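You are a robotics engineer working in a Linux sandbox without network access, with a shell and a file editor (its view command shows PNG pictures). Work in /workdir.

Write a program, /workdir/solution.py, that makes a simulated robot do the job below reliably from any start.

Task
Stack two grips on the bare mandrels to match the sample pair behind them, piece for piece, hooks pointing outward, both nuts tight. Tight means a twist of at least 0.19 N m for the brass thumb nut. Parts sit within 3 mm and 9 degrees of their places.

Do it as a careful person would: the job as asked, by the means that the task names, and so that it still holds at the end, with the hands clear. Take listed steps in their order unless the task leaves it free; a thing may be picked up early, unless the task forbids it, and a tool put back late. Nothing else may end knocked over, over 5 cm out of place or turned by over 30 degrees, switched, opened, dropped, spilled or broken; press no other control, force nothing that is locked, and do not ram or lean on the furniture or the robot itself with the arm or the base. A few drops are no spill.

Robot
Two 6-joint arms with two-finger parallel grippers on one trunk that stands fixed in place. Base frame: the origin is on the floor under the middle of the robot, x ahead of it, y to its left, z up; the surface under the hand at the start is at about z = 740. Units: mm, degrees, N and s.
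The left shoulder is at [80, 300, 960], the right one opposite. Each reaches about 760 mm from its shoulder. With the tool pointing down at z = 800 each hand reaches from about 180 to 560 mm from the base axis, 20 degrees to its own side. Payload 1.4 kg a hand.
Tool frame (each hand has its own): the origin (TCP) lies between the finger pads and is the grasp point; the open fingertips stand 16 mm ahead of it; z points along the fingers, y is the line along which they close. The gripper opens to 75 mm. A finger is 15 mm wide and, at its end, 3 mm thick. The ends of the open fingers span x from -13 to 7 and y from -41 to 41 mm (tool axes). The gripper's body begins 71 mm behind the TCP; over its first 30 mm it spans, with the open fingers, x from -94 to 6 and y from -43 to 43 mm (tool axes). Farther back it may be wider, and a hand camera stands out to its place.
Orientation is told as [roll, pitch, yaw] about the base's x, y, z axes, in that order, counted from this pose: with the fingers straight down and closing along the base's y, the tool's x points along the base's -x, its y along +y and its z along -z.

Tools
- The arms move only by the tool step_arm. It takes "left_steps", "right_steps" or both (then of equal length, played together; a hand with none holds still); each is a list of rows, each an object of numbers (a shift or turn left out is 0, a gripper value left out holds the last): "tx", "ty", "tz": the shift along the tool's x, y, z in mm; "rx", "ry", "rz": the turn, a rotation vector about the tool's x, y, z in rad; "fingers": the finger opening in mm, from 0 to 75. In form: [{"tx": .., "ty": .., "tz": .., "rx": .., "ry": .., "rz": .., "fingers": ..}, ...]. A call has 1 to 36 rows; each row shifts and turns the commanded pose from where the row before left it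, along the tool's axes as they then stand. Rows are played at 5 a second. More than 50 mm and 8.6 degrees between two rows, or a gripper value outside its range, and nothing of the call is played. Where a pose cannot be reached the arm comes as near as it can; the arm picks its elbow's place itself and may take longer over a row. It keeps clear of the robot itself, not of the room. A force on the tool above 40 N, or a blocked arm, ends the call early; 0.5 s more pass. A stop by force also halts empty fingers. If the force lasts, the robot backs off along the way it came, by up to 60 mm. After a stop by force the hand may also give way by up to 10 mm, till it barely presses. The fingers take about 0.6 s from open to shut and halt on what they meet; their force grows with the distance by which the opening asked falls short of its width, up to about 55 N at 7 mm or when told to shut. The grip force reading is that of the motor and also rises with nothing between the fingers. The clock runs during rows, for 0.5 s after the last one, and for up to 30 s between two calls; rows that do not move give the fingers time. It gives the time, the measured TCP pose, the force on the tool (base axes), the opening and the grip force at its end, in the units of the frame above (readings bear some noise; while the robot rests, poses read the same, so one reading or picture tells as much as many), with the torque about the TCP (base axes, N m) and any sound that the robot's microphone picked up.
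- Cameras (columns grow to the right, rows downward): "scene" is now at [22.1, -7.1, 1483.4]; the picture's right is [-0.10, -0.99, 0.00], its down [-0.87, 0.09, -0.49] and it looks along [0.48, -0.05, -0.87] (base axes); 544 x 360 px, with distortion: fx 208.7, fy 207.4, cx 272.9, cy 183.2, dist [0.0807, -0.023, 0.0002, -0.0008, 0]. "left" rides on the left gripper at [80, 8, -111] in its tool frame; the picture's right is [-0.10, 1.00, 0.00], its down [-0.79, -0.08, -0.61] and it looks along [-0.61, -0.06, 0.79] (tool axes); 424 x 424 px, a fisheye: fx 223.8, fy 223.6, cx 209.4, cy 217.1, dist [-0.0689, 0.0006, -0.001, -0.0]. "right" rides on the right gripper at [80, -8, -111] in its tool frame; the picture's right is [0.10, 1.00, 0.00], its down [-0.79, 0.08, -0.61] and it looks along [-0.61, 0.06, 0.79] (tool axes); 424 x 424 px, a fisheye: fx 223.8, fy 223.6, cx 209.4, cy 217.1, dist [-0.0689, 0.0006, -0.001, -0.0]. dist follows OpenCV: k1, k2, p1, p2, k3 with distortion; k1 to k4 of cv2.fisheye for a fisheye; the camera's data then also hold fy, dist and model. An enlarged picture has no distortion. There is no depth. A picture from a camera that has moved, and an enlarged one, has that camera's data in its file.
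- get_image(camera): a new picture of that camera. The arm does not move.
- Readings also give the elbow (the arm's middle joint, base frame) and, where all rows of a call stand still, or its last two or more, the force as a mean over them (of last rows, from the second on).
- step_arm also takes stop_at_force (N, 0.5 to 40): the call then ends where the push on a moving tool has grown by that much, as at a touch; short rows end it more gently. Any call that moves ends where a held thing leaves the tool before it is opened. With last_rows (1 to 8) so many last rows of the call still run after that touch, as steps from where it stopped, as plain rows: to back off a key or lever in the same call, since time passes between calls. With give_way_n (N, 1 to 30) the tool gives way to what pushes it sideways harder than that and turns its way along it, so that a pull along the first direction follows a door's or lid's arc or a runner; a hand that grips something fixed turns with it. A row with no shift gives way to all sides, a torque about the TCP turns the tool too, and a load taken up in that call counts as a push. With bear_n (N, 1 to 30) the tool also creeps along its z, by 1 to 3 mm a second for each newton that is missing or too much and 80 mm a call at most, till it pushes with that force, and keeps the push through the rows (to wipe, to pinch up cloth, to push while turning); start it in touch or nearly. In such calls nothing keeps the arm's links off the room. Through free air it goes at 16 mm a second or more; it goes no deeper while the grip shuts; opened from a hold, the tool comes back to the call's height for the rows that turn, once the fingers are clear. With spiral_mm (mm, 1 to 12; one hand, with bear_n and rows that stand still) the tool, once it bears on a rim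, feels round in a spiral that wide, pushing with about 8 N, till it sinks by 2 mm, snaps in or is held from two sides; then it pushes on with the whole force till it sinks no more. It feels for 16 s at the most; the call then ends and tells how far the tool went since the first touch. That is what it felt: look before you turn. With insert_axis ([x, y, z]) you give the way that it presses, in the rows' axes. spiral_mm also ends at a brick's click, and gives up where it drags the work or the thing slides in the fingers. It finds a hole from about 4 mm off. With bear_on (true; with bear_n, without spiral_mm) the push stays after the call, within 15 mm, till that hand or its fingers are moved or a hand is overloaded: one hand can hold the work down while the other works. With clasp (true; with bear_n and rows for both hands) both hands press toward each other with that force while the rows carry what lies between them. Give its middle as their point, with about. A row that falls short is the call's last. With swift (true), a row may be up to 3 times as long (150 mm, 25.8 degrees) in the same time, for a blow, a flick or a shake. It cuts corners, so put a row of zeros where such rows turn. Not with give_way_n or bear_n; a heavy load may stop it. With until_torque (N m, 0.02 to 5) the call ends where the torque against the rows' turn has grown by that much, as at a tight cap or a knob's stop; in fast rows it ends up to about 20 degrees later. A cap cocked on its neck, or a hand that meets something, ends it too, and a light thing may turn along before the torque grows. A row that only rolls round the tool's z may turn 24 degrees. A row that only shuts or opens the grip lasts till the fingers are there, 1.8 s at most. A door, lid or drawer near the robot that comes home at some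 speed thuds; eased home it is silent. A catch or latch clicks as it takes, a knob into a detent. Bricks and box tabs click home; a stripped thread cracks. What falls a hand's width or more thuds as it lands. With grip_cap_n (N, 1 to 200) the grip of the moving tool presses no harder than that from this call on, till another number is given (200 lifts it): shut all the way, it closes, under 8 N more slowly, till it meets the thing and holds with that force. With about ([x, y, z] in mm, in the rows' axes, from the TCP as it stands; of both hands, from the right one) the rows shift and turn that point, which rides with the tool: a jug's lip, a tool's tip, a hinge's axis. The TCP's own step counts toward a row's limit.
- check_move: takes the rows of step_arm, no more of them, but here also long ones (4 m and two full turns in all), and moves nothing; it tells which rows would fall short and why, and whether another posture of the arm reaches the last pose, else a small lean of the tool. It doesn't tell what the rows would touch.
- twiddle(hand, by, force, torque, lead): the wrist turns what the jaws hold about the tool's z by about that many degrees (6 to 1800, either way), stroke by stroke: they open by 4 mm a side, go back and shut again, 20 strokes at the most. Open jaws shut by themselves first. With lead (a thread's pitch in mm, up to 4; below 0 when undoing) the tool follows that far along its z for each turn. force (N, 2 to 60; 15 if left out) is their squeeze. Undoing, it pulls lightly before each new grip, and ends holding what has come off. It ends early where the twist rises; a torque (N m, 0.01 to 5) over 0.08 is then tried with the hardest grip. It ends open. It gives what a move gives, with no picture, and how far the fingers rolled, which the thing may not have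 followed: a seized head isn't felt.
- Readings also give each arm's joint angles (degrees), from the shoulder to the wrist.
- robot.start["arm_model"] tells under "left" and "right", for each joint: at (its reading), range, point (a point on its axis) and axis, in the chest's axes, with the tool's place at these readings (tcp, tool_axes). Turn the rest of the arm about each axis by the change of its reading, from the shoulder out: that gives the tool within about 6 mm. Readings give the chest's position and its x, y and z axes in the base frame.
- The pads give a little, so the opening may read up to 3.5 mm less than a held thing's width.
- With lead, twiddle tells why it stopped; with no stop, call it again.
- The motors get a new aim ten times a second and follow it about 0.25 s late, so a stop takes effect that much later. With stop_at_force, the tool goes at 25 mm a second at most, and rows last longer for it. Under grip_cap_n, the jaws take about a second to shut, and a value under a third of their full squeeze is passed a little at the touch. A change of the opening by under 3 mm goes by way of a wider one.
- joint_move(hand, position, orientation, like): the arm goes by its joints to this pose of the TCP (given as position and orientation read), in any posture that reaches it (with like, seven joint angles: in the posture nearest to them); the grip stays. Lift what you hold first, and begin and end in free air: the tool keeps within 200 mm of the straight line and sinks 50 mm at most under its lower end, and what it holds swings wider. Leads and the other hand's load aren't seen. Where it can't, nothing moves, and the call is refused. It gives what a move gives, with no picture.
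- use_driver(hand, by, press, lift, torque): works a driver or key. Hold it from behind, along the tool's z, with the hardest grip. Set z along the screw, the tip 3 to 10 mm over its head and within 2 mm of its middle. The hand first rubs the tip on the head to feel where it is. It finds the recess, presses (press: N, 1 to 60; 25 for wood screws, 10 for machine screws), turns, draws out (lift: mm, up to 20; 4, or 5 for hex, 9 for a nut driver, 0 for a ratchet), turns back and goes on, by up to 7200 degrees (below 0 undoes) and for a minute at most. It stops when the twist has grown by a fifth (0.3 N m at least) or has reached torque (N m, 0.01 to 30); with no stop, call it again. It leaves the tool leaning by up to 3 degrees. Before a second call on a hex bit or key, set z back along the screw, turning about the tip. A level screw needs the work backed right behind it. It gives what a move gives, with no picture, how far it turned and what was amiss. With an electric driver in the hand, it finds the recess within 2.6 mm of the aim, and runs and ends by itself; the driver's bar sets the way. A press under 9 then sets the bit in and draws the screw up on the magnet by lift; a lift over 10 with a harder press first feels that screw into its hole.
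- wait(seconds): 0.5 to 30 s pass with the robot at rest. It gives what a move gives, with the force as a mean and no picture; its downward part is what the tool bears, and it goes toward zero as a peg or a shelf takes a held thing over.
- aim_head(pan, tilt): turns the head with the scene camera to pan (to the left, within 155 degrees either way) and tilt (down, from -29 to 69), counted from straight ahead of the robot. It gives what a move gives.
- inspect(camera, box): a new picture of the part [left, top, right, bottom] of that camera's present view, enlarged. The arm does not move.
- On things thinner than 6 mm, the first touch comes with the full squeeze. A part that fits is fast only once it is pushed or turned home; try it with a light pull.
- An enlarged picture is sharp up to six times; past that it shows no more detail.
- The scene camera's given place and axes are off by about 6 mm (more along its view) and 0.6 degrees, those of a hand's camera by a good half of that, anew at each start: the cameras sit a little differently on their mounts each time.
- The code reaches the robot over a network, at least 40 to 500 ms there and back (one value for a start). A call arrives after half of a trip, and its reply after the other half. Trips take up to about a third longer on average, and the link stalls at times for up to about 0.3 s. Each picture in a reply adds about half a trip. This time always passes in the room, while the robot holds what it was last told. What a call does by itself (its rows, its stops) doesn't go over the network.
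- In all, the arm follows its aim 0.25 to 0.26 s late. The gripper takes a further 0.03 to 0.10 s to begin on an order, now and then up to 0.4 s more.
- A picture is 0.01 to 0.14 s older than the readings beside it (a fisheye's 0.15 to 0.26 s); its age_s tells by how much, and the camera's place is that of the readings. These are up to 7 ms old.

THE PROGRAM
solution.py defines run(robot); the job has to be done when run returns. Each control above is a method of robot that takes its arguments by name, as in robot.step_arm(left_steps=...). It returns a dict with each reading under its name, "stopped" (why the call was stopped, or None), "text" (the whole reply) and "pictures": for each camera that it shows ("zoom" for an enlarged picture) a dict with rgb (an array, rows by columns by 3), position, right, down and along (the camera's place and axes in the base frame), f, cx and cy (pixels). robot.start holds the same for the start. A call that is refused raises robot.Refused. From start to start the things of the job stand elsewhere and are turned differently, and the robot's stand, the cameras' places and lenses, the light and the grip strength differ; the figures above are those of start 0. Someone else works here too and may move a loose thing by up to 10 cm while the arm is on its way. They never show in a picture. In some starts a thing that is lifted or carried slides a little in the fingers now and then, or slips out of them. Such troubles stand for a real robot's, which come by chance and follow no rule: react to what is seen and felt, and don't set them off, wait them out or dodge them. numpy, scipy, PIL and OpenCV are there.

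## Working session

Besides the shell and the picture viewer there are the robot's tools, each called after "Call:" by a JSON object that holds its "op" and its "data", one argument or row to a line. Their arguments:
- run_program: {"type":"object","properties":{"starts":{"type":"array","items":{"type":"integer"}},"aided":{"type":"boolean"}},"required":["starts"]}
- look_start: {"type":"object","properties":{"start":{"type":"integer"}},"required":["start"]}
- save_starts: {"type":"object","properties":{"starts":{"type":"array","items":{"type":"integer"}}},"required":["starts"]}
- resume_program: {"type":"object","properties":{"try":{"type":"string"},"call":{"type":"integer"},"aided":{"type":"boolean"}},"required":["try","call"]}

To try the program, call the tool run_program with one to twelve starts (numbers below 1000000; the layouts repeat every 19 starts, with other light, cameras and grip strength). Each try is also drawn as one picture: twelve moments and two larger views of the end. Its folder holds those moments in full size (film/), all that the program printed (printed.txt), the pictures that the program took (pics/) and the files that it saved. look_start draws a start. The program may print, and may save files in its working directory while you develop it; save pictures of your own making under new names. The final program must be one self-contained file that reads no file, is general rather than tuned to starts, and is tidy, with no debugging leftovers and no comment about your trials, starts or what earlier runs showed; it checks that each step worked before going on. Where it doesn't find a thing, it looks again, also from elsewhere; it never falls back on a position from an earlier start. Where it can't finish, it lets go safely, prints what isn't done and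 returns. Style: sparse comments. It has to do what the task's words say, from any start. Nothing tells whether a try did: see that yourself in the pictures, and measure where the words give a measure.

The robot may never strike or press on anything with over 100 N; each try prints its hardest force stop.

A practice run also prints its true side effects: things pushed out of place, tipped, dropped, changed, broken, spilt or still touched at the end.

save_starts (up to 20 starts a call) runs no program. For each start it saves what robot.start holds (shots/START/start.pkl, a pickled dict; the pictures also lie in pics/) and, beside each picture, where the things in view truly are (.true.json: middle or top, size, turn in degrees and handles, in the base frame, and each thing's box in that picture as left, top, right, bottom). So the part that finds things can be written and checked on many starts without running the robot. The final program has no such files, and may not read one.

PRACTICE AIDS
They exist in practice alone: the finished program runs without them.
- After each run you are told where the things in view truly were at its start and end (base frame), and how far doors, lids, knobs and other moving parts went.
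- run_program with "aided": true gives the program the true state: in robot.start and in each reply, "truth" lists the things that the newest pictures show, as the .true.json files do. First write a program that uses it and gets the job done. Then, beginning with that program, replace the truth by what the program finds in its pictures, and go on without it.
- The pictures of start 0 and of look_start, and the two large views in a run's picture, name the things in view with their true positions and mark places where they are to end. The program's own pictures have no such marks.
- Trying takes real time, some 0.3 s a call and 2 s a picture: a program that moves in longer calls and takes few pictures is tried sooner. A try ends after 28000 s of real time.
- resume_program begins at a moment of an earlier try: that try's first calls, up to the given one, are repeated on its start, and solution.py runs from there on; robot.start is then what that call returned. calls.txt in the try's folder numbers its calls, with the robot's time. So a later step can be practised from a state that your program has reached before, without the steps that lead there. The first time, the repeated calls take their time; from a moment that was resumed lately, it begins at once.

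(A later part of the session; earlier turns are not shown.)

```bash
cd /workdir && cat src/i_bench.py src/j_hand.py
```

```text
# ------------------------------------------------------------------- the job

GRIP = 25.0


class Trouble(Exception):
    pass


def level(T):
    return at(T[0, 3], T[1, 3], TABLE_Z, yaw_of(T))


def park_pose(side):
    return round_about(side, 100 * SIDES[side], 320, 980, 10)


class Bench:
    """What is known of the things on the bench, and the looking that tells it."""

    def __init__(self, robot):
        self.robot = robot
        self.plate = self.sample = self.scene = None
        self.stacks, self.samples, self.things = [], [], []

    def fixed(self, without=None, finished=False):
        """The fixture and the sample with all that is or will be on them, but for one mandrel."""
        items = [(body, self.plate @ T) for body, T in fixture_members()[1:]] + [(PLATE, self.sample)]
        items += [piece for stack in self.stacks + self.samples for piece in stack.pieces(finished)]
        return [(body, T) for body, T in items if not without or np.linalg.norm((T - without.foot)[:2, 3]) > 5]

    def loose(self, without=None):
        return [(t.body, t.T) for t in self.things if t is not without]

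    def room(self, thing=None, stack=None, finished=False):
        return Room(self.fixed(stack, finished) + self.loose(thing))

    def wanted(self):
        return [kind for stack in self.stacks for kind in stack.wanted]

    def close_up(self, point, focal):
        lens = self.scene.lens
        half = np.array([lens.w, lens.h]) / 2 * lens.fx / focal
        middle = np.clip(self.scene.pixels(np.array(point, float)), half, [lens.w, lens.h] - half)
        box = np.r_[middle - half, middle + half].astype(int).tolist()
        return View(self.robot.inspect(camera="scene", box=box)["pictures"]["zoom"])

    def find_plates(self, pan, tilt):
        self.robot.aim_head(pan=pan, tilt=tilt)
        self.scene = View(self.robot.get_image(camera="scene")["pictures"]["scene"])
        rough = find_labels(self.scene)
        if rough is None:
            return False
        plate = fit_plate(self.close_up(apply(rough[0], [-10, 0, 60]), 1300), fixture_members(), rough[:1])
        if plate is None:
            return False
        view = self.close_up(apply(rough[1], [-10, 0, 65]), 1400)
        sample = fit_plate(view, fixture_members()[:2], [rough[1], plate @ at(x=(inv(plate) @ rough[1])[0, 3])])
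        if sample is None:
            return False
        readings = {side: read_stack(view, sample @ at(y=s * MANDREL_Y)) for side, s in SIDES.items()}
        self.plate, self.sample = plate, sample
        self.samples = [Stack(sample, side, kinds, len(kinds)) for side, (kinds, _) in readings.items()]
        self.stacks = [Stack(plate, side, kinds) for side, (kinds, _) in readings.items()]
        return all(cost < 7 for _, cost in readings.values())

    def survey(self):
        """Find the loose parts anew with the head's camera, but for those that the stacks hide."""
        fixed, eye = self.fixed(), inv(self.scene.C)
        hidden = [t for t in self.things if self.scene.behind(fixed, 4).visible(apply(eye @ t.T, t.body.points)).mean() < 0.8]
        sightings = [[Thing(t.kind, t.T, 100)] for t in hidden]
        for x in (375, 650):
            for y in (-390, 0, 390):
                sightings += find_things(self.close_up([x, self.plate[1, 3] + y, TABLE_Z + 10], 900), fixed)
        self.things = sort_out(sightings, self.wanted())

    def sight_fixture(self, arm, close=None, held=()):
        """Correct an arm's idea of its own pose from a look at the fixture."""
        pieces = [(body, inv(self.plate) @ T) for stack in self.stacks for body, T in stack.pieces()]
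        body = Group(fixture_members() + pieces)
        views = [v.behind(self.loose() + list(held), 2) for v in (arm.wide(), close) if v]
        T = self.plate
        if arm.slack.spread(arm.read, inv(arm.T) @ T)[:3].max() > 4:
            starts = search(views[0], body, [T @ at(yaw=a) for a in (-6, -3, 0, 3, 6)], 36, 2, 4)
            T = max((refine(views[:1], body, X, (15, 15, 15, 4, 4, 4), (6, 5, 4, 3, 2, 1)) for X in starts),
                    key=lambda f: f.merit).T
        else:
            T = refine(views[:1], body, T, (4, 4, 4, 1, 1, 1), (4, 3, 2, 1.5, 1)).T
        fit = refine(views, body, T, (4, 4, 4, 1, 1, 1), (4, 3, 2, 1.5, 1, 1))
        if fit.score > 0.3:
            arm.learn(fit, self.plate, (0.1, 0.1, 0.1, 0.03, 0.03, 0.03))
        return fit.score > 0.3

    def sight_thing(self, arm, thing, reach):
        """Bring a thing's pose, and the arm's idea of its own, up to date from the hand's camera."""
        spread = arm.slack.spread(arm.read, inv(arm.T) @ thing.T)
        view = arm.zoom(thing.middle, 32 + reach).behind(self.fixed() + self.loose(thing))
        turns = [(0, 0, a) for a in (-12, -6, 6, 12) if thing.kind != NUT]
        fit = locate(view, thing.body, thing.T, (8, 8, 3, 1, 1, 10 if turns else 0.1), reach, turns)
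        if fit.score < (0.33 if reach > 8 else 0.25):
            return False
        miss = np.linalg.norm((fit.T - thing.T)[:2, 3])
        loose = 4 if miss < 2.5 * math.hypot(4, spread[:2].max()) and reach > 8 else 100
        thing.T = level(arm.learn(fit, at(*thing.T[:2, 3], TABLE_Z, yaw_of(fit.T)), (loose, loose, 0.2, 0.1, 0.1, 100)))
        return True

    def sight_piece(self, arm, stack, k):
        """How far above its place a piece is seen on its mandrel; None if it is not seen there."""
        body, T = stack.piece(k)
        lower = copy.copy(stack)
        lower.count = k
        others = self.fixed(stack) + self.loose() + lower.pieces() + [(BAR, stack.foot), (THREAD, stack.foot)]
        view = arm.zoom(apply(T, body.points.mean(0)), 45).behind(others, 1.5)
        fits = [refine([view], body, T @ at(z=z), (1, 1, 2, 0.3, 0.3, 3), (3, 2, 1.3, 1)) for z in (-3, 0, 3)]
        fit = max(fits, key=lambda f: f.score)
        return offset(T, fit.T)[2] if fit.score > 0.3 else None


class Hand:
    """An arm at work on the bench, and what it holds."""

    def __init__(self, robot, side, bench):
        self.arm, self.side, self.bench = Arm(robot, side), side, bench
        self.thing = self.H = None
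        self.way_out, self.parked = [], False
        self.tips_found = {side: [] for side in SIDES}

    def balls(self):
        balls = hand_balls(self.side, round(max(self.arm.width, self.arm.opening)))
        return np.vstack([balls, load_balls(self.thing, self.H)]) if self.thing else balls

    def sure(self, stop):
        if stop:
            raise Trouble(f"the {self.side} arm stopped: {stop}")

    def leave(self):
        """Back out of a tight place the way that was noted on going in."""
        path = [self.arm.T]
        for T, step in zip(self.way_out[::-1], (7, 14)):
            path += between(path[-1], T, step)
        self.sure(self.arm.follow(path[1:]))
        self.way_out = []

    def travel(self, T):
        arm = self.arm
        self.leave()
        if arm.lag > 12 or not arm.aim_known:
            arm.jump(arm.T)
        poses = route(self.bench.room(), self.side, arm.T, T, self.balls(), self.thing is not None)
        if poses is None:
            raise Trouble(f"no free way for the {self.side} arm")
        self.parked = False
        self.sure(arm.follow(paced(poses, arm.T, 34 if self.thing else 45)))
        self.sure("it fell short" if arm.lag > 16 else None)

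    def park(self):
        if not self.parked:
            self.travel(park_pose(self.side))
            self.parked = True

    def get_bearings(self):
        """Look at the fixture from a few sides, to learn how the arm's readings err."""
        arm, plate = self.arm, self.bench.plate[:3, 3]
        bearing = azimuth(self.side, plate)
        distance = math.hypot(plate[0] - 60, plate[1] - 300 * SIDES[self.side])
        seen = 0
        for aside, back, z, lean in ((0, 170, 985, 10), (-55, 110, 960, 20), (55, 110, 960, 20)):
            T = pose(tool_axes(bearing + aside, lean), plate * [1, 1, 0] + rot("z", bearing + aside) @ [-back, 0, z])
            while arm.margin(T) < 15 and distance > 400:
                T = shifted(T, -20 * outward(self.side, T[:3, 3]))
            if arm.margin(T) >= 15:
                self.travel(T)
                seen += self.bench.sight_fixture(arm)
        return seen > 0

    def holds(self):
        return self.thing is not None and self.arm.width > 6

    def sight_held(self):
        """See how the held thing sits in the fingers; give back the picture, or None if that is not plain."""
        arm, body = self.arm, self.thing.body
        if not self.holds():
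            raise Trouble(f"the {self.thing.name} is not between the fingers")
        T = arm.T @ self.H
        view = arm.zoom(apply(T, body.points.mean(0) * [1, 1, 0.3]), 48 if self.thing.shape == "pommel" else 42)
        spin = 0.1 if self.thing.kind == NUT else 4
        fit = refine([view], body, T, (2, 2, 2, 1.5, 1.5, spin))
        for reach, turn in ((10, 24), (28, 60)):
            turns = [a * self.H[1, :3] for a in range(-turn, turn + 1, 12) if a]
            slid = locate(view, body, T, (reach / 2,) * 3 + (turn / 2, turn / 2, 3 * spin), reach, turns)
            if slid.merit > 1.25 * fit.merit + 1:
                fit = slid
            if fit.score > 0.36:
                break
        if fit.score < 0.26 or abs(arm.width + 1.5 - span(self.thing, inv(arm.T) @ fit.T)) > 6:
            return None
        self.H = inv(arm.T) @ fit.T
        return view

    def find(self, thing, reach):
        if not self.bench.sight_thing(self.arm, thing, reach):
            self.bench.things.remove(thing)
            raise Trouble(f"the {thing.name} is not where it was")

    def pick(self, grasp):
        """Lift a thing; give back False if it lies so that the grasp has to be chosen anew."""
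        arm, bench, thing = self.arm, self.bench, grasp.thing
        grasp.weigh(bench.room(thing))
        arm.opening = grasp.opening
        arm.failures.append(grasp.pose())
        self.travel(shifted(grasp.pose(), grasp.way[1]))
        before = thing.T
        self.find(thing, 20)
        away = np.linalg.norm((thing.T - before)[:2, 3])
        if grasp.weigh(bench.room(thing)) == NO_WAY or away > 22:
            return False
        near, far = grasp.way
        self.sure(arm.correct(shifted(grasp.pose(), far)) if away > 4 else None)
        self.way_out = [shifted(grasp.pose(), far)]
        self.sure(arm.correct(shifted(grasp.pose(), near), 12))
        self.find(thing, 6)
        G = grasp.pose()
        self.sure(arm.settle(shifted(G, near), (2, 2, 4), 2, grasp.H))
        self.way_out = [shifted(G, far), shifted(G, 1.6 * near)]
        self.sure(arm.correct(G, 4) or arm.settle(G, (1.8, 1.8, 1.5), 3, grasp.H))
        if arm.T[2, 3] - G[2, 3] > 4:
            raise Trouble(f"something is under the fingers at the {thing.name}")
        self.sure(arm.set_fingers(0, grip_cap_n=GRIP))
        self.thing, self.H = thing, inv(arm.T) @ thing.T
        self.H[1, 3] += span(thing, self.H) / 2 - apply(self.H, thing.body.points)[:, 1].max()
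        bench.things.remove(thing)
        self.leave()
        if self.sight_held():
            arm.failures.pop()
        return True

    def let_go(self):
        thing, self.thing = self.thing, None
        self.arm.set_fingers(min(self.arm.width + 18, OPEN), 2)
        return thing

    def put(self, takers=()):
        """Set the held thing down on a free spot, if possible where one of the `takers` gets it."""
        arm, bench = self.arm, self.bench
        _, spot = put_down(bench.room(finished=True), bench.plate, arm, self.thing, self.H, takers)
        if spot is None:
            raise Trouble(f"no room to put the {self.thing.name} down")
        near, far = spot.way
        self.travel(shifted(spot.T @ inv(self.H), far))
        self.sight_held()
        G = spot.T @ inv(self.H)
        self.way_out = [shifted(G, far), shifted(G, near)]
        self.sure(arm.correct(shifted(G, near), 12))
        arm.correct(shifted(G, -3 * UP), 3)
        self.thing.T = level(arm.T @ self.H)
        bench.things.append(self.let_go())
        self.leave()

    def drag(self, thing, first, last, back):
        """Draw a thing along the bench with the shut fingers' tips on its top."""
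        arm, before = self.arm, thing.T
        arm.opening = 0.0
        self.travel(shifted(first, back))
        self.find(thing, 20)
        first, last = (shifted(T, (thing.T - before)[:3, 3]) for T in (first, last))
        self.way_out = [shifted(first, back)]
        self.sure(arm.correct(shifted(first, 8 * UP)) or arm.settle(shifted(first, 8 * UP), (2, 2, 4), 2))
        self.sure(arm.play(between(arm.aim, shifted(arm.aim, -18 * UP), 3)))
        self.way_out = [shifted(last, back), shifted(last, 16 * UP)]
        self.sure(arm.play(between(arm.aim, shifted(arm.aim, (last - first)[:3, 3]), 5)))
        thing.T = shifted(thing.T, (last - first)[:3, 3])
        self.leave()

    def off_tip(self, stack):
        """Where the held thing's underside is, from the mandrel's tip."""
        return (inv(stack.foot) @ self.arm.T @ self.H)[:3, 3] - TIP_Z * UP

    def over(self, stack, yaw, height, aside=(0, 0)):
        return stack.foot @ at(*aside, TIP_Z + height, yaw) @ inv(self.H)

    def sight_over(self, stack, yaw):
        """Look at the held thing and the fixture; tell whether the thing still sits well."""
        before, view = self.H, self.sight_held()
        if view and not self.bench.sight_fixture(self.arm, view, [(self.thing.body, self.arm.T @ self.H)]):
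            raise Trouble("the fixture is not seen from the hand")
        slid = np.abs(offset(before, self.H))
        return view is not None and slid.max() < 9 and self.arm.margin(self.over(stack, yaw, 4)) > 1

    def catch_tip(self, stack, yaw):
        """Get the held thing's hole onto the mandrel's tip, trying anew beside each miss."""
        arm, nut = self.arm, self.thing.kind == NUT
        guess = TipGuess(self.tips_found[stack.side], (1.2, 1.2) if nut else (3.5, 1.4))
        for _ in range(10):
            aside = guess.best()
            self.sure(arm.correct(self.over(stack, yaw, 10, aside)))
            if not self.sight_over(stack, yaw):
                break
            T = self.over(stack, yaw, 4, aside)
            self.sure(arm.correct(T, 3) or arm.settle(T, (0.6 if nut else 1.5, 0.6, 3), 5, self.H))
            self.sure(arm.correct(self.over(stack, yaw, -12, aside), 3))
            if self.off_tip(stack)[2] < -5.5:
                return True
            guess.missed(self.off_tip(stack)[:2])
        return False

    def sink(self, stack, depth, enough, wiggles=(), step=4.0):
        """Aim the threaded thing at a depth, wiggling it where it is held up; tell whether it got deep enough."""
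        arm = self.arm
        down = shifted(arm.aim, (arm.read[2, 3] - arm.aim[2, 3] - self.off_tip(stack)[2] - depth) * UP)
        self.sure(arm.play(between(arm.aim, down, step)))
        for x, yaw in wiggles:
            if self.off_tip(stack)[2] < -enough:
                break
            axis = pose(stack.foot[:3, :3], (arm.T @ self.H)[:3, 3])
            self.sure(arm.play(between(arm.aim, axis @ at(x, 0, 0, yaw) @ inv(axis) @ down, 1.5, 2)))
        return self.off_tip(stack)[2] < -enough

    def lower_onto(self, stack, yaw, depth):
        if not (self.sight_over(stack, yaw) and self.catch_tip(stack, yaw)):
            return False
        if self.thing.kind == NUT:
            return self.sink(stack, 22, 6)
        enough = min(depth - 4, 31)
        if not self.sink(stack, enough + 11, enough, [(0, 4), (0, -4), (5, 7), (-5, -7), (-9, 0), (9, 0)]):
            return False
        if enough == 31:
            self.tips_found[stack.side].append(self.off_tip(stack)[:2])
        return depth < 45 or self.sink(stack, depth + 2, enough, step=7.0)

    def thread(self, stack):
        """Thread the held thing onto the stack; tell whether that could be done from this grasp."""
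        arm, bench = self.arm, self.bench
        cost, yaw, depth = threading(bench.room(None, stack), arm, stack, self.thing, self.H)
        if cost == NO_WAY:
            return False
        stack.nut_gap = 6.0
        hover = self.over(stack, yaw, HOVER)
        self.travel(hover)
        self.way_out = [hover, hover]
        try:
            if not self.lower_onto(stack, yaw, depth):
                return False
        except Trouble:
            arm.play([arm.aim] * 2)
            if self.holds():
                raise
        thing = self.let_go()
        self.leave()
        if bench.sight_piece(arm, stack, stack.count) is None:
            raise Trouble(f"the {thing.name} is not on its mandrel")
        stack.count += 1
        return True

    def turn_nut(self, stack, lean, first, last, step, **options):
        path = [nut_grip(stack, h, lean) for h in np.linspace(first, last, math.ceil(abs(last - first) / step) + 1)]
        return self.arm.follow(path[1:], **options)

    def take_nut(self, stack, lean, heading, grip):
        arm = self.arm
        G = nut_grip(stack, heading, lean)
        self.sure(arm.settle(G, (1.5, 1.5, 2), 4, inv(G) @ stack.piece(-1)[1]) or arm.set_fingers(0, grip_cap_n=grip))
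        if abs(arm.width - 23.5) > 3:
            raise Trouble("the nut is not between the fingers")

    def stroke(self, stack, lean, first, last, grip, step, torque):
        """Turn the nut on from the first heading, and come back to it; tell whether the torque was met."""
        arm = self.arm
        self.take_nut(stack, lean, first, grip)
        stop = self.turn_nut(stack, lean, first, last, step, until_torque=torque)
        heading = wrap(yaw_of(arm.T) + 180)
        stack.nut_gap = max(stack.nut_gap - (first - heading) / 360, 0)
        self.sure(arm.set_fingers(42.0) or self.turn_nut(stack, lean, heading, first, 8))
        return "torque" in (stop or "")

    def screw(self, stack, lean, first, last):
        """Run the nut down stroke by stroke, and tighten it."""
        arm, bench = self.arm, self.bench
        middle = (first + last) / 2
        arm.opening = 42.0
        self.travel(off_nut(stack, middle, lean))
        bench.sight_fixture(arm)
        self.way_out = [off_nut(stack, middle, lean)]
        self.sure(arm.correct(nut_grip(stack, middle, lean)) or self.turn_nut(stack, lean, middle, first, 8))
        for count in range(45):
            if self.stroke(stack, lean, first, last, 22, 7, 0.25) and self.tighten(stack, lean, first, last):
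                break
        stack.tight = True
        self.sure(self.turn_nut(stack, lean, first, middle, 8))
        self.leave()

    def tighten(self, stack, lean, first, last):
        met = self.stroke(stack, lean, first, max(last, first - 70), 200, 2, 0.45)
        self.bench.sight_piece(self.arm, stack, stack.count - 1)
        return met
```

```bash
cd /workdir && cat src/k_job.py; cat src/x_dev.py src/x_go.py src/x_drop.py
```

```text
class Job:
    def __init__(self, robot):
        self.bench = Bench(robot)
        self.hands = {side: Hand(robot, side, self.bench) for side in SIDES}
        self.arms = [hand.arm for hand in self.hands.values()]

    def use(self, arm=None):
        """Park the hands, but for that of the given arm."""
        for hand in self.hands.values():
            if hand.arm is not arm:
                hand.park()
        return self.hands[arm.side] if arm else None

    def prepare(self):
        for hand in self.hands.values():
            hand.arm.find_fingers()
            hand.arm.jump(park_pose(hand.side))
            hand.parked = True
        if not any(self.bench.find_plates(*head) for head in ((0, 58), (20, 52), (-20, 52), (0, 45))):
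            raise Trouble("the fixture and the sample were not found")
        self.bench.survey()
        for arm in self.arms:
            self.use(arm).get_bearings()

    def takers(self, thing):
        """The grasps that bring a thing straight to the stack that needs its kind soonest."""
        stacks = [s for s in self.bench.stacks if thing.kind in s.wanted]
        stack = min(stacks, key=lambda s: s.wanted.index(thing.kind), default=None)
        return direct_grasps(self.bench.room(thing, stack), self.arms, stack, thing) if stack else []

    def restaging(self, thing, takers):
        """The cheapest grasp for moving a thing to a better spot, and its cost."""
        bench, ways = self.bench, [(NO_WAY, None)]
        room, later = bench.room(thing), bench.room(thing, finished=True)
        for arm in self.arms:
            for cost, grasp in cheapest(any_grasps([arm], thing), lambda g: g.weigh(room)):
                ways.append((cost + 4 + put_down(later, bench.plate, arm, thing, grasp.H, takers)[0], grasp))
        return min(ways, key=lambda w: w[0])

    def restage(self, thing):
        takers = self.takers(thing)
        cost, grasp = self.restaging(thing, takers)
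        if cost < NO_WAY and self.use(grasp.arm).pick(grasp):
            self.use(grasp.arm).put(takers)
        return cost < NO_WAY

    def options(self, stack, thing):
        """The best way to start bringing a thing to a stack: its cost, the grasp, and who is to take over."""
        room = self.bench.room(thing)
        direct = direct_grasps(self.bench.room(thing, stack), self.arms, stack, thing)
        cost, grasp = (cheapest(direct, lambda g: g.weigh(room)) or [(NO_WAY, None)])[0]
        if cost > 5 + min((g.cost for g in direct), default=0):
            return min((cost, grasp, None), (*self.restaging(thing, direct), direct), key=lambda w: w[0])
        return cost, grasp, None

    def grasp_cost(self, thing, room, limit=NO_WAY):
        return (cheapest(any_grasps(self.arms, thing), lambda g: g.weigh(room), limit=limit) or [(NO_WAY,)])[0][0]

    def clear_early(self):
        """Move a thing that the growing stacks would put out of reach; tell whether there was one."""
        bench = self.bench
        now, later = Room(bench.fixed()), Room(bench.fixed(finished=True))
        for thing in bench.things:
            if thing.checked is not thing.T and np.linalg.norm((thing.T - bench.plate)[:2, 3]) < 260:
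                cost = self.grasp_cost(thing, later, 16)
                if cost > 8 and cost > self.grasp_cost(thing, now, 16) + 5 and self.restage(thing):
                    return True
            thing.checked = thing.T
        return False

    def make_way(self, thing):
        """Move what hinders grasping a thing, or else draw the thing away; tell whether that was done."""
        bench = self.bench
        for other in sorted(bench.things, key=lambda t: np.linalg.norm(t.middle - thing.middle))[1:5]:
            room = Room(bench.fixed() + [(t.body, t.T) for t in bench.things if t not in (thing, other)])
            if self.grasp_cost(thing, room, 25) < NO_WAY and self.restage(other):
                return True
        way = drag_way(bench.room(thing), self.arms, thing)
        if way:
            self.use(way[0]).drag(thing, *way[1:])
        return way is not None

    def step(self):
        bench = self.bench
        for stack in bench.stacks:
            if not stack.wanted and not stack.tight:
                stroke = nut_stroke(bench.room(None, stack), self.arms, stack)
                if stroke is None:
                    raise Trouble(f"the {stack.side} nut cannot be turned")
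                return self.use(stroke[0]).screw(stack, *stroke[1:])
        if self.clear_early():
            return None
        pairs = [(stack, thing) for stack in bench.stacks for thing in bench.things if stack.wanted[:1] == [thing.kind]]
        if not pairs:
            raise Trouble("the next piece is not to be seen")
        cost, grasp, takers, stack = min(((*self.options(*pair), pair[0]) for pair in pairs), key=lambda c: c[0])
        if cost == NO_WAY:
            if not any(self.make_way(thing) for _, thing in pairs):
                raise Trouble("there is no way to get the next piece")
            return None
        hand = self.use(grasp.arm)
        if hand.pick(grasp) and (takers or not hand.thread(stack)):
            hand.put(takers or self.takers(hand.thing))
        return None

    def recover(self):
        """Empty the hands, take them out of the way and look at the bench again."""
        for hand in self.hands.values():
            hand.arm.play([hand.arm.aim] * 2)
            if hand.holds():
                hand.put(self.takers(hand.thing))
            elif not hand.parked:
                hand.let_go()
        self.use()
        self.bench.survey()

    def work(self):
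        troubles, upset = 0, False
        while troubles < 25 and not all(stack.tight for stack in self.bench.stacks):
            try:
                if upset:
                    self.recover()
                    upset = False
                self.step()
            except (Trouble, self.bench.robot.Refused) as trouble:
                print(f"Trouble: {trouble}.")
                troubles, upset = troubles + 1, True
        self.use()


import pickle, time, os, traceback, io
np.set_printoptions(precision=1,suppress=True,linewidth=220)
LAST=[None]; LOGF=open('log.txt','w'); CALLS=[0]; NOW=[0.0]; TRUTH=[None]; NS=[0]; T0=time.time()
_print=print
def log(*a): _print('%4d %6.1f'%(CALLS[0],NOW[0]),*a,file=LOGF,flush=True)
def print(*a): pass
def bgr(a): return np.ascontiguousarray(a[:,:,::-1])
def snap(tag,view,items):
    NS[0]+=1; im=bgr((255*(view.rgb/255)**.7).astype(np.uint8))
    for b,T in items:
        for u in view.outline(b,T)[1]: x,y=np.round(u).astype(int); im[y,x]=(0,255,0)
    cv2.putText(im,'%d c%d %s'%(NS[0],CALLS[0],tag),(3,14),0,.45,(0,255,255),1); cv2.imwrite('d%04d.jpg'%NS[0],im,[cv2.IMWRITE_JPEG_QUALITY,85]); return 'd%04d'%NS[0]
class Proxy:
    def __init__(s,r): s.r=r; s.start=r.start; s.Refused=r.Refused
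    def __getattr__(s,n):
        f=getattr(s.r,n)
        def g(**k):
            CALLS[0]+=1; r=f(**k); NOW[0]=r.get('t',NOW[0]); TRUTH[0]=r.get('truth') or TRUTH[0]
            LAST[0]=r
            if r.get('sound') or r.get('stopped'): log('   !!',r.get('sound'),r.get('stopped'))
            return r
        return g
def wrapm(cls,name,before=None,after=None):
    f=getattr(cls,name)
    def g(self,*a,**k):
        if before: before(self,*a,**k)
        r=f(self,*a,**k)
        if after: after(r,self,*a,**k)
        return r
    setattr(cls,name,g)
def state(A): return 'T %s lag %s %s F %s Mz %.2f w %.1f'%(A.T[:3,3],A.read[:3,3]-A.aim[:3,3],np.degrees(logm(A.read[:3,:3]@A.aim[:3,:3].T)),A.force,A.torque[2],A.width)+' Q '+' '.join('%.2f'%v for X in (A.read,A.aim) for v in joints_for(A.side,X)[0])
wrapm(Arm,'play',after=lambda r,A,aims,**k: aims and log('      play',A.side[0],len(aims),state(A)))
FITS=[]
_refine=refine
def refine(views,body,T,*a,**k):
    f=_refine(views,body,T,*a,**k); f.views,f.body=views,body; FITS.append(f); del FITS[:-30]; return f
_locate=locate
LOC=[None]
def locate(*a,**k): LOC[0]=f=_locate(*a,**k); return f
def sd(f): return np.sqrt(np.diag(np.linalg.inv(f.info/9+1e-6*np.eye(6))))
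def a_fix(r,B,arm,*a,**k):
    f=FITS[-1]; log('   fixture',r,'%.2f'%f.score,'off',offset(B.plate,f.T),[snap('fix',v,[(f.body,f.T)]) for v in PRE])
PRE=[]
_learn=Arm.learn
def learn(self,fit,*a,**k): return _learn(self,fit,*a,**k)
def a_fix(r,B,arm,*a,**k):
    f=FITS[-1]; log('   fixture',r,'%.2f'%f.score,'off',offset(B.plate,f.T),[snap('fix',v,[(f.body,f.T)]) for v in f.views])
wrapm(Bench,'sight_fixture',after=a_fix)
OLD=[None]
def a_thing(r,B,arm,thing,*a,**k):
    f=LOC[0]; log('   see',thing.name,r,'%.2f'%f.score,'off',offset(OLD[0],f.T),'->',offset(OLD[0],thing.T)[[0,1,5]],snap(thing.name,f.views[0],[(f.body,f.T)]))
wrapm(Bench,'sight_thing',lambda B,arm,thing,*a,**k:OLD.__setitem__(0,thing.T),a_thing)
_held=Hand.sight_held
def sight_held(h,*a,**k):
    H=h.H; LOC[0]=None
    try: return _held(h,*a,**k)
    finally:
        if LOC[0]: log('   held %.2f'%LOC[0].score,'moved',offset(H,h.H),snap('held',LOC[0].views[0],[(h.thing.body,h.arm.T@h.H)]))
Hand.sight_held=sight_held
wrapm(Hand,'pick',lambda h,g:log('PICK',h.side,g.thing.name,g.thing.T[:2,3],'%.0f'%yaw_of(g.thing.T),g.style,g.play,'way',g.way))
wrapm(Hand,'put',lambda h,*a:log('PUT',h.thing.name),lambda r,h,*a:log('   put at',h.bench.things[-1].T[:2,3]))
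wrapm(Hand,'thread',lambda h,s:log('THREAD',h.thing.name,s.side),lambda r,h,s:log('   threaded',r))
wrapm(Hand,'sink',after=lambda r,h,s,*a,**k:log('   sunk',r,h.off_tip(s)))
wrapm(TipGuess,'best',after=lambda r,g:log('   aside',r))
wrapm(TipGuess,'missed',lambda g,a:log('   MISS',a))
wrapm(Hand,'catch_tip',after=lambda r,h,s,*a:log('   caught',r,h.off_tip(s)))
def a_piece(r,B,arm,s,k):
    f=max(FITS[-3:],key=lambda f:f.score); log('   piece',s.kinds[k],r and round(r,1),'%.2f'%f.score,'len %d'%f.length,offset(s.piece(k)[1],f.T),snap('piece',f.views[0],[(f.body,f.T)]))
wrapm(Bench,'sight_piece',after=a_piece)
wrapm(Hand,'screw',lambda h,s,*a:log('SCREW',h.side,s.side,a))
wrapm(Hand,'drag',lambda h,t,*a:log('DRAG',h.side,t.name,a[0][:3,3],a[1][:3,3]))
wrapm(Trouble,'__init__',lambda e,m:log('TROUBLE',m))
wrapm(Hand,'let_go',lambda h:log('   let go',h.thing and (h.arm.T@h.H)[:3,3]))
wrapm(Arm,'correct',after=lambda r,A,T,*a,**k:log('      corr',A.T[:3,3]-T[:3,3]))
wrapm(Hand,'stroke',after=lambda r,h,s,*a:log('   stroke',r,a[-3:],'gap %.2f'%s.nut_gap))
wrapm(Bench,'survey',after=lambda r,B:log('SURVEY',len(B.things),[(t.name,*t.T[:2,3].astype(int).tolist(),int(t.merit)) for t in B.things]))
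def save(job):
    B=job.bench
    d=dict(plate=B.plate,sample=B.sample,scene=(B.scene.lens.__dict__,B.scene.C),stacks=[s.__dict__ for s in B.stacks],samples=[s.__dict__ for s in B.samples],things=[(t.kind,t.T) for t in B.things],
           hands={s:(h.parked,{k:v for k,v in h.arm.__dict__.items() if k not in('robot','slack','lens')},h.arm.lens.__dict__,h.arm.slack.__dict__) for s,h in job.hands.items()})
    pickle.dump(d,open('s%04d.pkl'%CALLS[0],'wb'))
def make(cls,d): o=cls.__new__(cls); o.__dict__.update(d); return o
def load(robot,fn):
    d=pickle.load(open(fn,'rb')); job=make(Job,{}); B=job.bench=Bench(robot); B.plate,B.sample=d['plate'],d['sample']
    B.scene=make(View,dict(lens=make(Lens,d['scene'][0]),C=d['scene'][1],screens=[]))
    B.stacks=[make(Stack,s) for s in d['stacks']]; B.samples=[make(Stack,s) for s in d['samples']]; B.things=[Thing(*t) for t in d['things']]; job.hands={}
    for s,(parked,a,lens,slack) in d['hands'].items():
        arm=make(Arm,dict(a,robot=robot,lens=make(Lens,lens),slack=make(Slack,slack)))
        job.hands[s]=make(Hand,dict(arm=arm,side=s,bench=B,thing=None,H=None,parked=parked,way_out=[],tips_found={s:[] for s in SIDES}))
    job.arms=[h.arm for h in job.hands.values()]; CALLS[0]=int(fn[-8:-4]); return job
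wrapm(Job,'step',lambda j:(save(j),log('STEP real %.0f'%(time.time()-T0),[s.count for s in j.bench.stacks])))
def verdict():
    out=[]
    for y in sorted({round(t['centre'][1]/10) for t in TRUTH[0] if 'ferrule' in t['name']}):
        out.append(' '.join('%s%d'%(''.join(w[:2] for w in t['name'].split()[::2]),t['centre'][2]-756) for t in sorted(TRUTH[0],key=lambda t:t['centre'][2]) if abs(t['centre'][1]-10*y)<20 and t['centre'][2]>760))
    return out
def vd(v): return dict(png=cv2.imencode('.png',v.rgb.astype(np.uint8))[1],lens=v.lens.__dict__,C=v.C,screens=v.screens)
def keep(tag,**k): pickle.dump(k,open('k%04d_%s.pkl'%(CALLS[0],tag),'wb'))
def bstate(B): return dict(plate=B.plate,sample=B.sample,stacks=[s.__dict__ for s in B.stacks],samples=[s.__dict__ for s in B.samples],things=[(t.kind,t.T) for t in B.things])
_zoom=Arm.zoom
ZOOM=[None]
def zoom(A,*a,**k):
    v=_zoom(A,*a,**k); ZOOM[0]=vd(v); return v
Arm.zoom=zoom
wrapm(Bench,'sight_thing',after=lambda r,B,arm,t,reach:keep('thing',view=ZOOM[0],kind=t.kind,T0=OLD[0],reach=reach,ok=r,bench=bstate(B),truth=TRUTH[0]))
wrapm(Bench,'sight_piece',after=lambda r,B,arm,s,k:keep('piece',view=ZOOM[0],side=s.side,k=k,bench=bstate(B),truth=TRUTH[0]))
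H0=[None]
wrapm(Hand,'sight_held',lambda h:H0.__setitem__(0,h.H),lambda r,h:keep('held',view=ZOOM[0],kind=h.thing.kind,H0=H0[0],H=h.H,T=h.arm.T,width=h.arm.width,truth=TRUTH[0]))
def run(robot):
    robot=Proxy(robot); job=Job(robot); log(os.getcwd())
    try:
        job.prepare(); job.work()
    except Exception: log('CRASH',traceback.format_exc())
    log('END real %.0f'%(time.time()-T0),[(s.count,s.tight) for s in job.bench.stacks])
def drops(robot):
    job=Job(robot); job.prepare(); B=job.bench; rng=np.random.default_rng(int(os.getcwd()[-2:]))
    def record(rnd):
        job.use(); tiles=[]
        for x in (375,650):
            for y in (-390,0,390): tiles.append(vd(B.close_up([x,B.plate[1,3]+y,TABLE_Z+10],900)))
        robot.get_image(camera='scene'); truth=TRUTH[0]; looks=[]
        for arm in job.arms:
            h=job.use(arm)
            for p in (B.plate[:3,3]+[-60,SIDES[h.side]*120,0],B.plate[:3,3]+[90,SIDES[h.side]*60,0],B.plate[:3,3]+[-100,SIDES[h.side]*280,0]):
                T=pose(tool_axes(azimuth(h.side,p),25),p*[1,1,0]-90*outward(h.side,p)+960*UP)
                while arm.margin(T)<12 and np.linalg.norm(T[:2,3]-[60,300*SIDES[h.side]])>300: T=shifted(T,-20*outward(h.side,p))
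                if arm.margin(T)<12: continue
                try: h.travel(T)
                except Trouble: continue
                B.sight_fixture(arm); looks.append(vd(arm.zoom(p,170)))
        keep('drop',tiles=tiles,looks=looks,truth=truth,bench=bstate(B)); log('TRUTH',[(t['name'][:12],*t['centre'],t['yaw'],t['tilt']) for t in truth if t['tilt'] or t['foot_top_z'][0]>741]); job.use()
    todo=[t for t in B.things if t.shape!='ring']+[t for t in B.things if t.shape=='ring'][:3]
    for n,t in enumerate(todo):
        try:
            g=cheapest(any_grasps(job.arms,t),lambda g:g.weigh(B.room(t)),limit=20)
            if not g: continue
            h=job.use(g[0][1].arm); arm=h.arm
            if not h.pick(g[0][1]): continue
            _,spot=put_down(B.room(finished=True),B.plate,arm,t,h.H,job.takers(t)); S=spot.T; z=rng.uniform(50,170)
            if n%4==3:
                S=B.plate@at(rng.uniform(-55,40),rng.uniform(-120,120),0,yaw_of(S)); z=180
            tilt=rng.choice([0,15,30,40]); G=S@at(z=z)@inv(h.H); G=G@pose(rot('y',tilt*(1 if tilt_of(G)<155 else -1)))
            while arm.margin(G)<8 and z>30 and n%4!=3: G=shifted(G,-10*UP); z-=10
            if arm.margin(G)<8: G=spot.T@at(z=60)@inv(h.H)
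            h.travel(G); v=rot('z',rng.uniform(0,360))@[18,0,0]
            arm.opening=arm.width+5; arm.play([shifted(arm.aim,v*k) for k in (1,2,3)])
            log('DROP',t.name,'z %.0f tilt %d'%(z,tilt),S[:2,3]); t.T=level(shifted(S,v)); B.things.append(t); h.thing=None
        except Trouble:
            for h in job.hands.values():
                if not h.parked: h.arm.play([h.arm.aim]*2); h.let_go()
    record(0)
def nuts(robot):
    job=Job(robot); job.prepare(); B=job.bench; B.stacks=B.stacks[int(os.getcwd()[-1])%2:][:1]; stack=B.stacks[0]
    def nut(h):
        robot.get_image(camera=h.side)
        y=[(t['yaw'],t['centre'][2]) for t in TRUTH[0] or [] if 'nut' in t['name'] and np.linalg.norm(t['centre'][:2]-stack.foot[:2,3])<25]
        return '%.0f,%.0f'%y[0] if y else '-'
    wrapm(Hand,'turn_nut',after=lambda r,h,*a,**k:log('   nut',nut(h),'%.0f'%wrap(yaw_of(h.arm.T)+180),'Mz %.2f'%h.arm.torque[2]))
    def tighten(h,stack,lean,first,last):
        arm=h.arm
        for grip,n,step in ((22,10,4),(200,25,3),(200,25,3),(200,12,3)):
            h.take_nut(stack,lean,first,grip); y0=yaw_of(arm.read); out=['grip %.1f'%LAST[0][h.side+'_gripper_force']]; n=min(n,int((first-last)/step))
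            for k in range(0,n):
                stop=arm.follow([nut_grip(stack,first-k*step,lean)]); mz=arm.torque[2]
                out.append('%.0f/%.2f/%s'%(wrap(y0-yaw_of(arm.read)),mz,nut(h).split(',')[0]))
                if mz>1.3 or stop: break
            log('TQ',grip,*out); arm.set_fingers(42.); log('open',arm.torque[2],nut(h)); h.turn_nut(stack,lean,first-k*step,first,8)
        return True
    Hand.tighten=tighten; job.work()
def run(robot):
    try: (drops if os.getcwd()[-2:] in ('40','41','42','44','45') else nuts)(Proxy(robot))
    except Exception: log('CRASH',traceback.format_exc())
```

```bash
cd /workdir && cat k42.py k43.py smoke.py fake.py summ.py | cut -c1-260; ls runs | tr '\n' ' '; grep -h SURVEY runs/029*/log.txt | cut -c1-600 | head -8
```

```text
exec(open('dev.py').read())
def merits(B,v,stack,counts):
    out=[]
    for n in counts:
        stack.count=n
        body=Group(fixture_members()+[(b,inv(B.plate)@T) for s in B.stacks for b,T in s.pieces()])
        out.append(refine([v],body,B.plate,(2.5,2.5,2.5,.3,.3,.3),(6,4,3,2,1.3,1)).merit)
    return np.array(out)
for f in sorted(glob.glob('runs/031_start4*/k*_piece.pkl')):
    d=pickle.load(open(f,'rb')); B=unb(d['bench']); s=[s for s in B.stacks if s.side==d['side']][0]; k=d['k']
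    if k!=s.count: continue
    v=unv(d['view']).behind(B.loose()); m=merits(B,v,s,range(k,min(k+3,len(s.kinds)+1)))
    print(f[14:22],s.kinds[k][0][:3]+s.kinds[k][1][:3],np.round(np.diff(m)),end=' | ')
exec(open('dev.py').read())
import time
def short(n): return shape_of(n)
ims=[]
for f in sorted(glob.glob('runs/%s/k*_drop.pkl'%sys.argv[1])):
    d=pickle.load(open(f,'rb')); B=unb(d['bench']); tiles=[unv(v) for v in d['tiles']]; t0=time.time()
    S=[g for v in tiles for g in find_things(v,B.fixed(),KINDS,True)]; B.things=sort_out(S,B.wanted()); t1=time.time()-t0
    miss=collections.Counter(B.wanted())-collections.Counter(t.kind for t in B.things); extra=collections.Counter(t.kind for t in B.things)-collections.Counter(B.wanted())
    print(f[5:16],'%.0fs'%t1,'missing',list(miss),'extra',[(t.name,t.T[:2,3].astype(int),int(t.merit)) for t in B.things if t.kind in extra])
    for v in tiles if miss else []:
        for g in find_things(v,B.fixed()+B.loose(),list(miss),True,True): print('   2nd',g[0].name,g[0].T[:3,3],'%.0f'%g[0].merit,'%.0f'%tilt_of(g[0].T))
    for t in d['truth']:
        p=np.array(t['centre']); m=min(B.things,key=lambda g:np.linalg.norm((g.middle-p)[:2])); tt=t['tilt'] if 'pommel' in t['name'] else min(t['tilt'],180-t['tilt'])
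        bad=m.shape!=shape_of(t['name']) or m.tint not in t['name'] or abs(tilt_of(m.T)-tt)>15 or np.linalg.norm((m.middle-p)[:2])>28
        if bad or tt:
            print('  ','BAD' if bad else 'ok ',t['name'],tt,'->',m.name,'%.0f'%tilt_of(m.T),m.middle-p,'%.0f %.2f'%(m.merit,m.score))
            v=min(tiles,key=lambda v:np.abs((v.pixels(p)-[v.lens.w/2,v.lens.h/2])/[v.lens.w,v.lens.h]).max()); ims.append(label(crop(v,p,50,160,[(m.body,m.T)]),m.name))
    pass
mont(ims,'v/%s.png'%sys.argv[2],8)
import pickle,runpy,os,glob,ast,builtins,sys
src=open('/workdir/solution.py').read(); tree=ast.parse(src)
os.makedirs('/tmp/smoke',exist_ok=True); os.chdir('/tmp/smoke')
g=runpy.run_path('/workdir/solution.py')
bound={n.id for n in ast.walk(tree) if isinstance(n,ast.Name) and not isinstance(n.ctx,ast.Load)}|{n.arg for n in ast.walk(tree) if isinstance(n,ast.arg)}|{n.name for n in ast.walk(tree) if isinstance(n,(ast.FunctionDef,ast.ExceptHandler))}
print('undefined:',{n.id for n in ast.walk(tree) if isinstance(n,ast.Name)}-bound-set(g)-set(dir(builtins)))
attrs={n.attr for n in ast.walk(tree) if isinstance(n,ast.Attribute) and isinstance(n.value,ast.Name) and n.value.id in('self','arm','bench','hand','stack','thing') and isinstance(n.ctx,ast.Load)}
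known={n.attr for n in ast.walk(tree) if isinstance(n,ast.Attribute) and not isinstance(n.ctx,ast.Load)}|{n.name for n in ast.walk(tree) if isinstance(n,ast.FunctionDef)}|bound
print('unknown attrs:',attrs-known)
class Done(BaseException): pass
class R:
    class Refused(Exception): pass
    start=pickle.load(open(sorted(glob.glob('/workdir/shots/*/start.pkl'))[0],'rb')); n=0
    def __getattr__(s,name):
        def f(**k):
            R.n+=1
            if R.n>5: raise Done
            return dict(s.start,stopped=None,pictures=dict(s.start['pictures'],zoom=s.start['pictures'].get(k.get('camera'))))
        return f
try: g['run'](R())
except Done: print('smoke ok')
if os.path.exists('log.txt'): print(open('log.txt').read()[-600:])
from dev import *
import time
SEQ={'left':[('brass','ferrule'),('black','ring'),('white','ring'),('dark','long block'),('white','ring'),('black','ring'),('dark','pommel'),('brass','ring'),NUT],
'right':[('steel','ferrule'),('red','ring'),('pale','short block'),('black','ring'),('pale','short block'),('red','ring'),('pale','pommel'),NUT]}
ROWS=[0]; LINES=[]; STICK[:]=0
def make(cls,d): o=cls.__new__(cls); o.__dict__.update(d); return o
def play(s,aims,**k):
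    if not aims: return
    ROWS[0]+=len(aims)+4; s.aim=s.read=aims[-1]
    s.width=s.opening if s.opening else span(s.hand.thing,s.hand.H) if s.hand.thing else 28
Arm.play=play
Slack.true=lambda s,T:T; Slack.reading=lambda s,T,r=0:T
Bench.sight_thing=lambda *a,**k:True; Bench.sight_fixture=lambda *a,**k:True; Hand.sight_held=lambda s:setattr(s.arm,'width',span(s.thing,s.H)) or 1
Bench.sight_piece=lambda *a:0
def screw(h,st,*a): LINES.append('   screw %s %s'%(h.side,a)); st.tight=True
Hand.screw=screw
_drag=Hand.drag
def drag(h,t,a,b,k): LINES.append('DRAG %s %s %s %s tilt %d m %.0f'%(h.side,t.name,a[:3,3],b[:3,3],180-tilt_of(a),h.arm.margin(a))); _drag(h,t,a,b,k)
Hand.drag=drag
_pick=Hand.pick
def pick(h,g): LINES.append('%s %s (%d,%d) %s p%d c%.1f'%(h.side[0],g.thing.name,*g.thing.T[:2,3],g.style,g.play,g.weigh(h.bench.room(g.thing)))); return _pick(h,g)
Hand.pick=pick
_sw=shortest_way
def shortest_way(room,side,nodes,balls,c,l):
    if c<24: LINES.append('   route retry %d'%c)
    return _sw(room,side,nodes,balls,c,l)
def build(F,S,things):
    job=make(Job,{}); B=job.bench=Bench(None); B.plate,B.sample=F,S; B.things=things
    B.stacks=[Stack(F,s,SEQ[s]) for s in SIDES]; B.samples=[Stack(S,s,SEQ[s],len(SEQ[s])) for s in SIDES]; job.hands={}
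    for s in SIDES:
        arm=make(Arm,dict(side=s,slack=Slack(s),read=park_pose(s),aim=park_pose(s),opening=75,width=75,failures=[],aim_known=True))
        job.hands[s]=arm.hand=make(Hand,dict(arm=arm,side=s,bench=B,thing=None,H=None,parked=True,way_out=[],tips_found={s:[] for s in SIDES}))
    job.arms=[h.arm for h in job.hands.values()]; return job
if __name__=='__main__':
  for n in map(int,sys.argv[2:]):
    F,S,th=pickle.load(open('v/lay%d.pkl'%n,'rb')); job=build(F,S,[Thing(k,T) for k,T in th]); ROWS[0]=0; LINES.clear(); t0=time.time(); err=''
    try:
        for s in SIDES: job.use(job.hands[s].arm).get_bearings()
        for k in range(60):
            if not all(s.tight for s in job.bench.stacks): job.step()
    except Trouble as e: err=str(e)
    if sys.argv[1]=='v': print('\n'.join(LINES))
    print(n,[s.count for s in job.bench.stacks],'picks',sum(l[0]!=' ' for l in LINES),'retries',sum('retry' in l for l in LINES),'sim %.0f s'%(ROWS[0]/5),'cpu %.0f'%(time.time()-t0),err)
import sys,glob,re,collections
for d in sorted(glob.glob('runs/%s_start*'%sys.argv[1])):
    if len(sys.argv)>2 and d.split('start')[1] not in sys.argv[2:]: continue
    L=open(d+'/log.txt').read().splitlines()
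    c=lambda p:sum(p in l for l in L)
    print('==',d[5:],'picks',c('PICK'),'puts',c('PUT'),'thread',c('THREAD'),'miss',c('MISS'),'stuck',c('sunk False'),'strokes',c('stroke'),'drag',c('DRAG'),'|',L[-1][:80])
    seen=collections.OrderedDict()
    for l in L:
        if 'TROUBLE' in l or 'CRASH' in l or ('!!' in l and 'torque' not in l) or 'threaded False' in l or re.match(r'\w*Error',l):
            seen.setdefault(l[12:].strip()[:110],[]).append(l[:4].strip())
    for k,v in seen.items(): print('    ',k,'@',','.join(v[:6]),'x%d'%len(v) if len(v)>6 else '')
002_start1 003_start0 004_start1 004_start5 005_start0 006_start0 007_start0 008_start0 009_start19 009_start20 009_start21 009_start22 009_start23 009_start24 009_start25 009_start26 009_start27 009_start28 010_start0 011_start0 012_start0 013_start0 014_start0 015_start0 015_start2 015_start3 016_start0 017_start0 018_start0 019_start0 019_start1 019_start2 020_start2 021_start0 021_start3 021_start5 022_start3 022_start4 023_start3 024_start3 025_start3 026_start29 026_start30 026_start31 026_start33 026_start34 026_start35 027_start29 027_start30 027_start31 027_start33 027_start34 027_start35 028_start29 028_start30 028_start31 028_start35 029_start29 029_start32 029_start33 029_start35 029_start36 029_start39 029_start40 029_start41 029_start42 029_start43 030_start32 031_start40 031_start41 031_start42 031_start44 031_start45 031_start46 031_start47 031_start48 031_start49   14    7.3 SURVEY 17 [('dark long block', 338, -79, 68), ('black ring', 467, 293, 59), ('red ring', 535, -355, 56), ('brass ferrule', 606, 224, 55), ('black ring', 574, -241, 54), ('brass nut', 652, -286, 54), ('pale short block', 550, 369, 53), ('dark pommel', 425, 55, 53), ('red ring', 587, 64, 51), ('pale short block', 460, 177, 50), ('white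 ring', 467, -232, 47), ('steel ferrule', 691, 236, 47), ('brass ring', 293, -266, 46), ('white ring', 355, 168, 42), ('brass nut', 522, -178, 40), ('black ring', 621, -25, 39), ('pale pommel', 275, 254, 35)]
 135  266.2 SURVEY 13 [('black ring', 621, -25, 100), ('red ring', 536, -355, 56), ('brass nut', 652, -286, 54), ('black ring', 574, -241, 54), ('pale short block', 550, 369, 53), ('dark pommel', 425, 55, 53), ('red ring', 587, 64, 51), ('pale short block', 460, 177, 50), ('white ring', 521, -229, 47), ('steel ferrule', 691, 236, 46), ('brass ring', 293, -266, 46), ('brass nut', 522, -178, 39), ('pale pommel', 275, 254, 35)]
  14    7.5 SURVEY 17 [('dark pommel', 503, 449, 58), ('dark long block', 624, -81, 55), ('black ring', 381, 59, 55), ('black ring', 460, 223, 53), ('steel ferrule', 406, 258, 52), ('red ring', 349, -254, 52), ('red ring', 470, -276, 52), ('brass nut', 630, -255, 51), ('pale short block', 539, 177, 49), ('white ring', 427, 361, 49), ('brass ferrule', 650, 409, 47), ('pale short block', 469, 287, 47), ('brass nut', 573, -244, 46), ('white ring', 494, -465, 45), ('black ring', 441, -148, 45), ('brass ring', 773, -182, 44), ('pale pommel', 616, 281, 37)]
 796 1630.4 SURVEY 2 [('brass nut', 630, -255, 51), ('brass ring', 384, 49, 48)]
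  14    5.7 SURVEY 17 [('dark long block', 359, -246, 65), ('brass ferrule', 370, 290, 54), ('dark pommel', 598, -83, 53), ('steel ferrule', 356, 83, 52), ('red ring', 487, -402, 52), ('black ring', 369, -68, 51), ('black ring', 514, 518, 50), ('brass nut', 726, -243, 49), ('pale pommel', 498, 379, 49), ('brass nut', 612, -242, 49), ('black ring', 457, -230, 49), ('pale short block', 336, 442, 48), ('white ring', 318, -146, 46), ('pale short block', 717, 251, 43), ('red ring', 466, -82, 42), ('white ring', 587, 105, 39), ('brass ring', 528, 138, 12)]
  41  105.0 SURVEY 17 [('dark long block', 359, -246, 65), ('brass ferrule', 370, 290, 54), ('dark pommel', 598, -83, 53), ('steel ferrule', 356, 83, 53), ('red ring', 487, -402, 52), ('black ring', 369, -68, 51), ('black ring', 515, 518, 50), ('pale pommel', 498, 379, 49), ('black ring', 457, -230, 49), ('brass nut', 726, -243, 49), ('brass nut', 612, -242, 49), ('pale short block', 336, 442, 48), ('white ring', 318, -146, 46), ('pale short block', 717, 251, 43), ('red ring', 466, -82, 42), ('white ring', 587, 105, 39), ('brass ring', 528, 138, 12)]
  53  152.5 SURVEY 17 [('dark long block', 359, -246, 65), ('brass ferrule', 370, 290, 54), ('dark pommel', 598, -83, 53), ('steel ferrule', 356, 83, 52), ('red ring', 487, -402, 52), ('black ring', 369, -68, 51), ('black ring', 515, 519, 50), ('pale pommel', 498, 379, 50), ('brass nut', 726, -243, 49), ('brass nut', 612, -242, 49), ('black ring', 457, -230, 49), ('pale short block', 336, 442, 48), ('white ring', 318, -146, 46), ('pale short block', 717, 251, 43), ('red ring', 466, -82, 42), ('white ring', 587, 105, 39), ('brass ring', 528, 138, 12)]
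  65  198.9 SURVEY 17 [('dark long block', 359, -246, 64), ('brass ferrule', 370, 290, 54), ('dark pommel', 598, -83, 53), ('steel ferrule', 356, 83, 53), ('red ring', 487, -402, 52), ('black ring', 369, -68, 51), ('black ring', 515, 518, 50), ('brass nut', 726, -243, 49), ('pale pommel', 498, 379, 49), ('brass nut', 612, -242, 49), ('black ring', 457, -230, 49), ('pale short block', 336, 442, 48), ('white ring', 318, -146, 46), ('pale short block', 717, 251, 43), ('red ring', 466, -82, 42), ('white ring', 587, 105, 39), ('brass ring', 528, 138, 12)]
```

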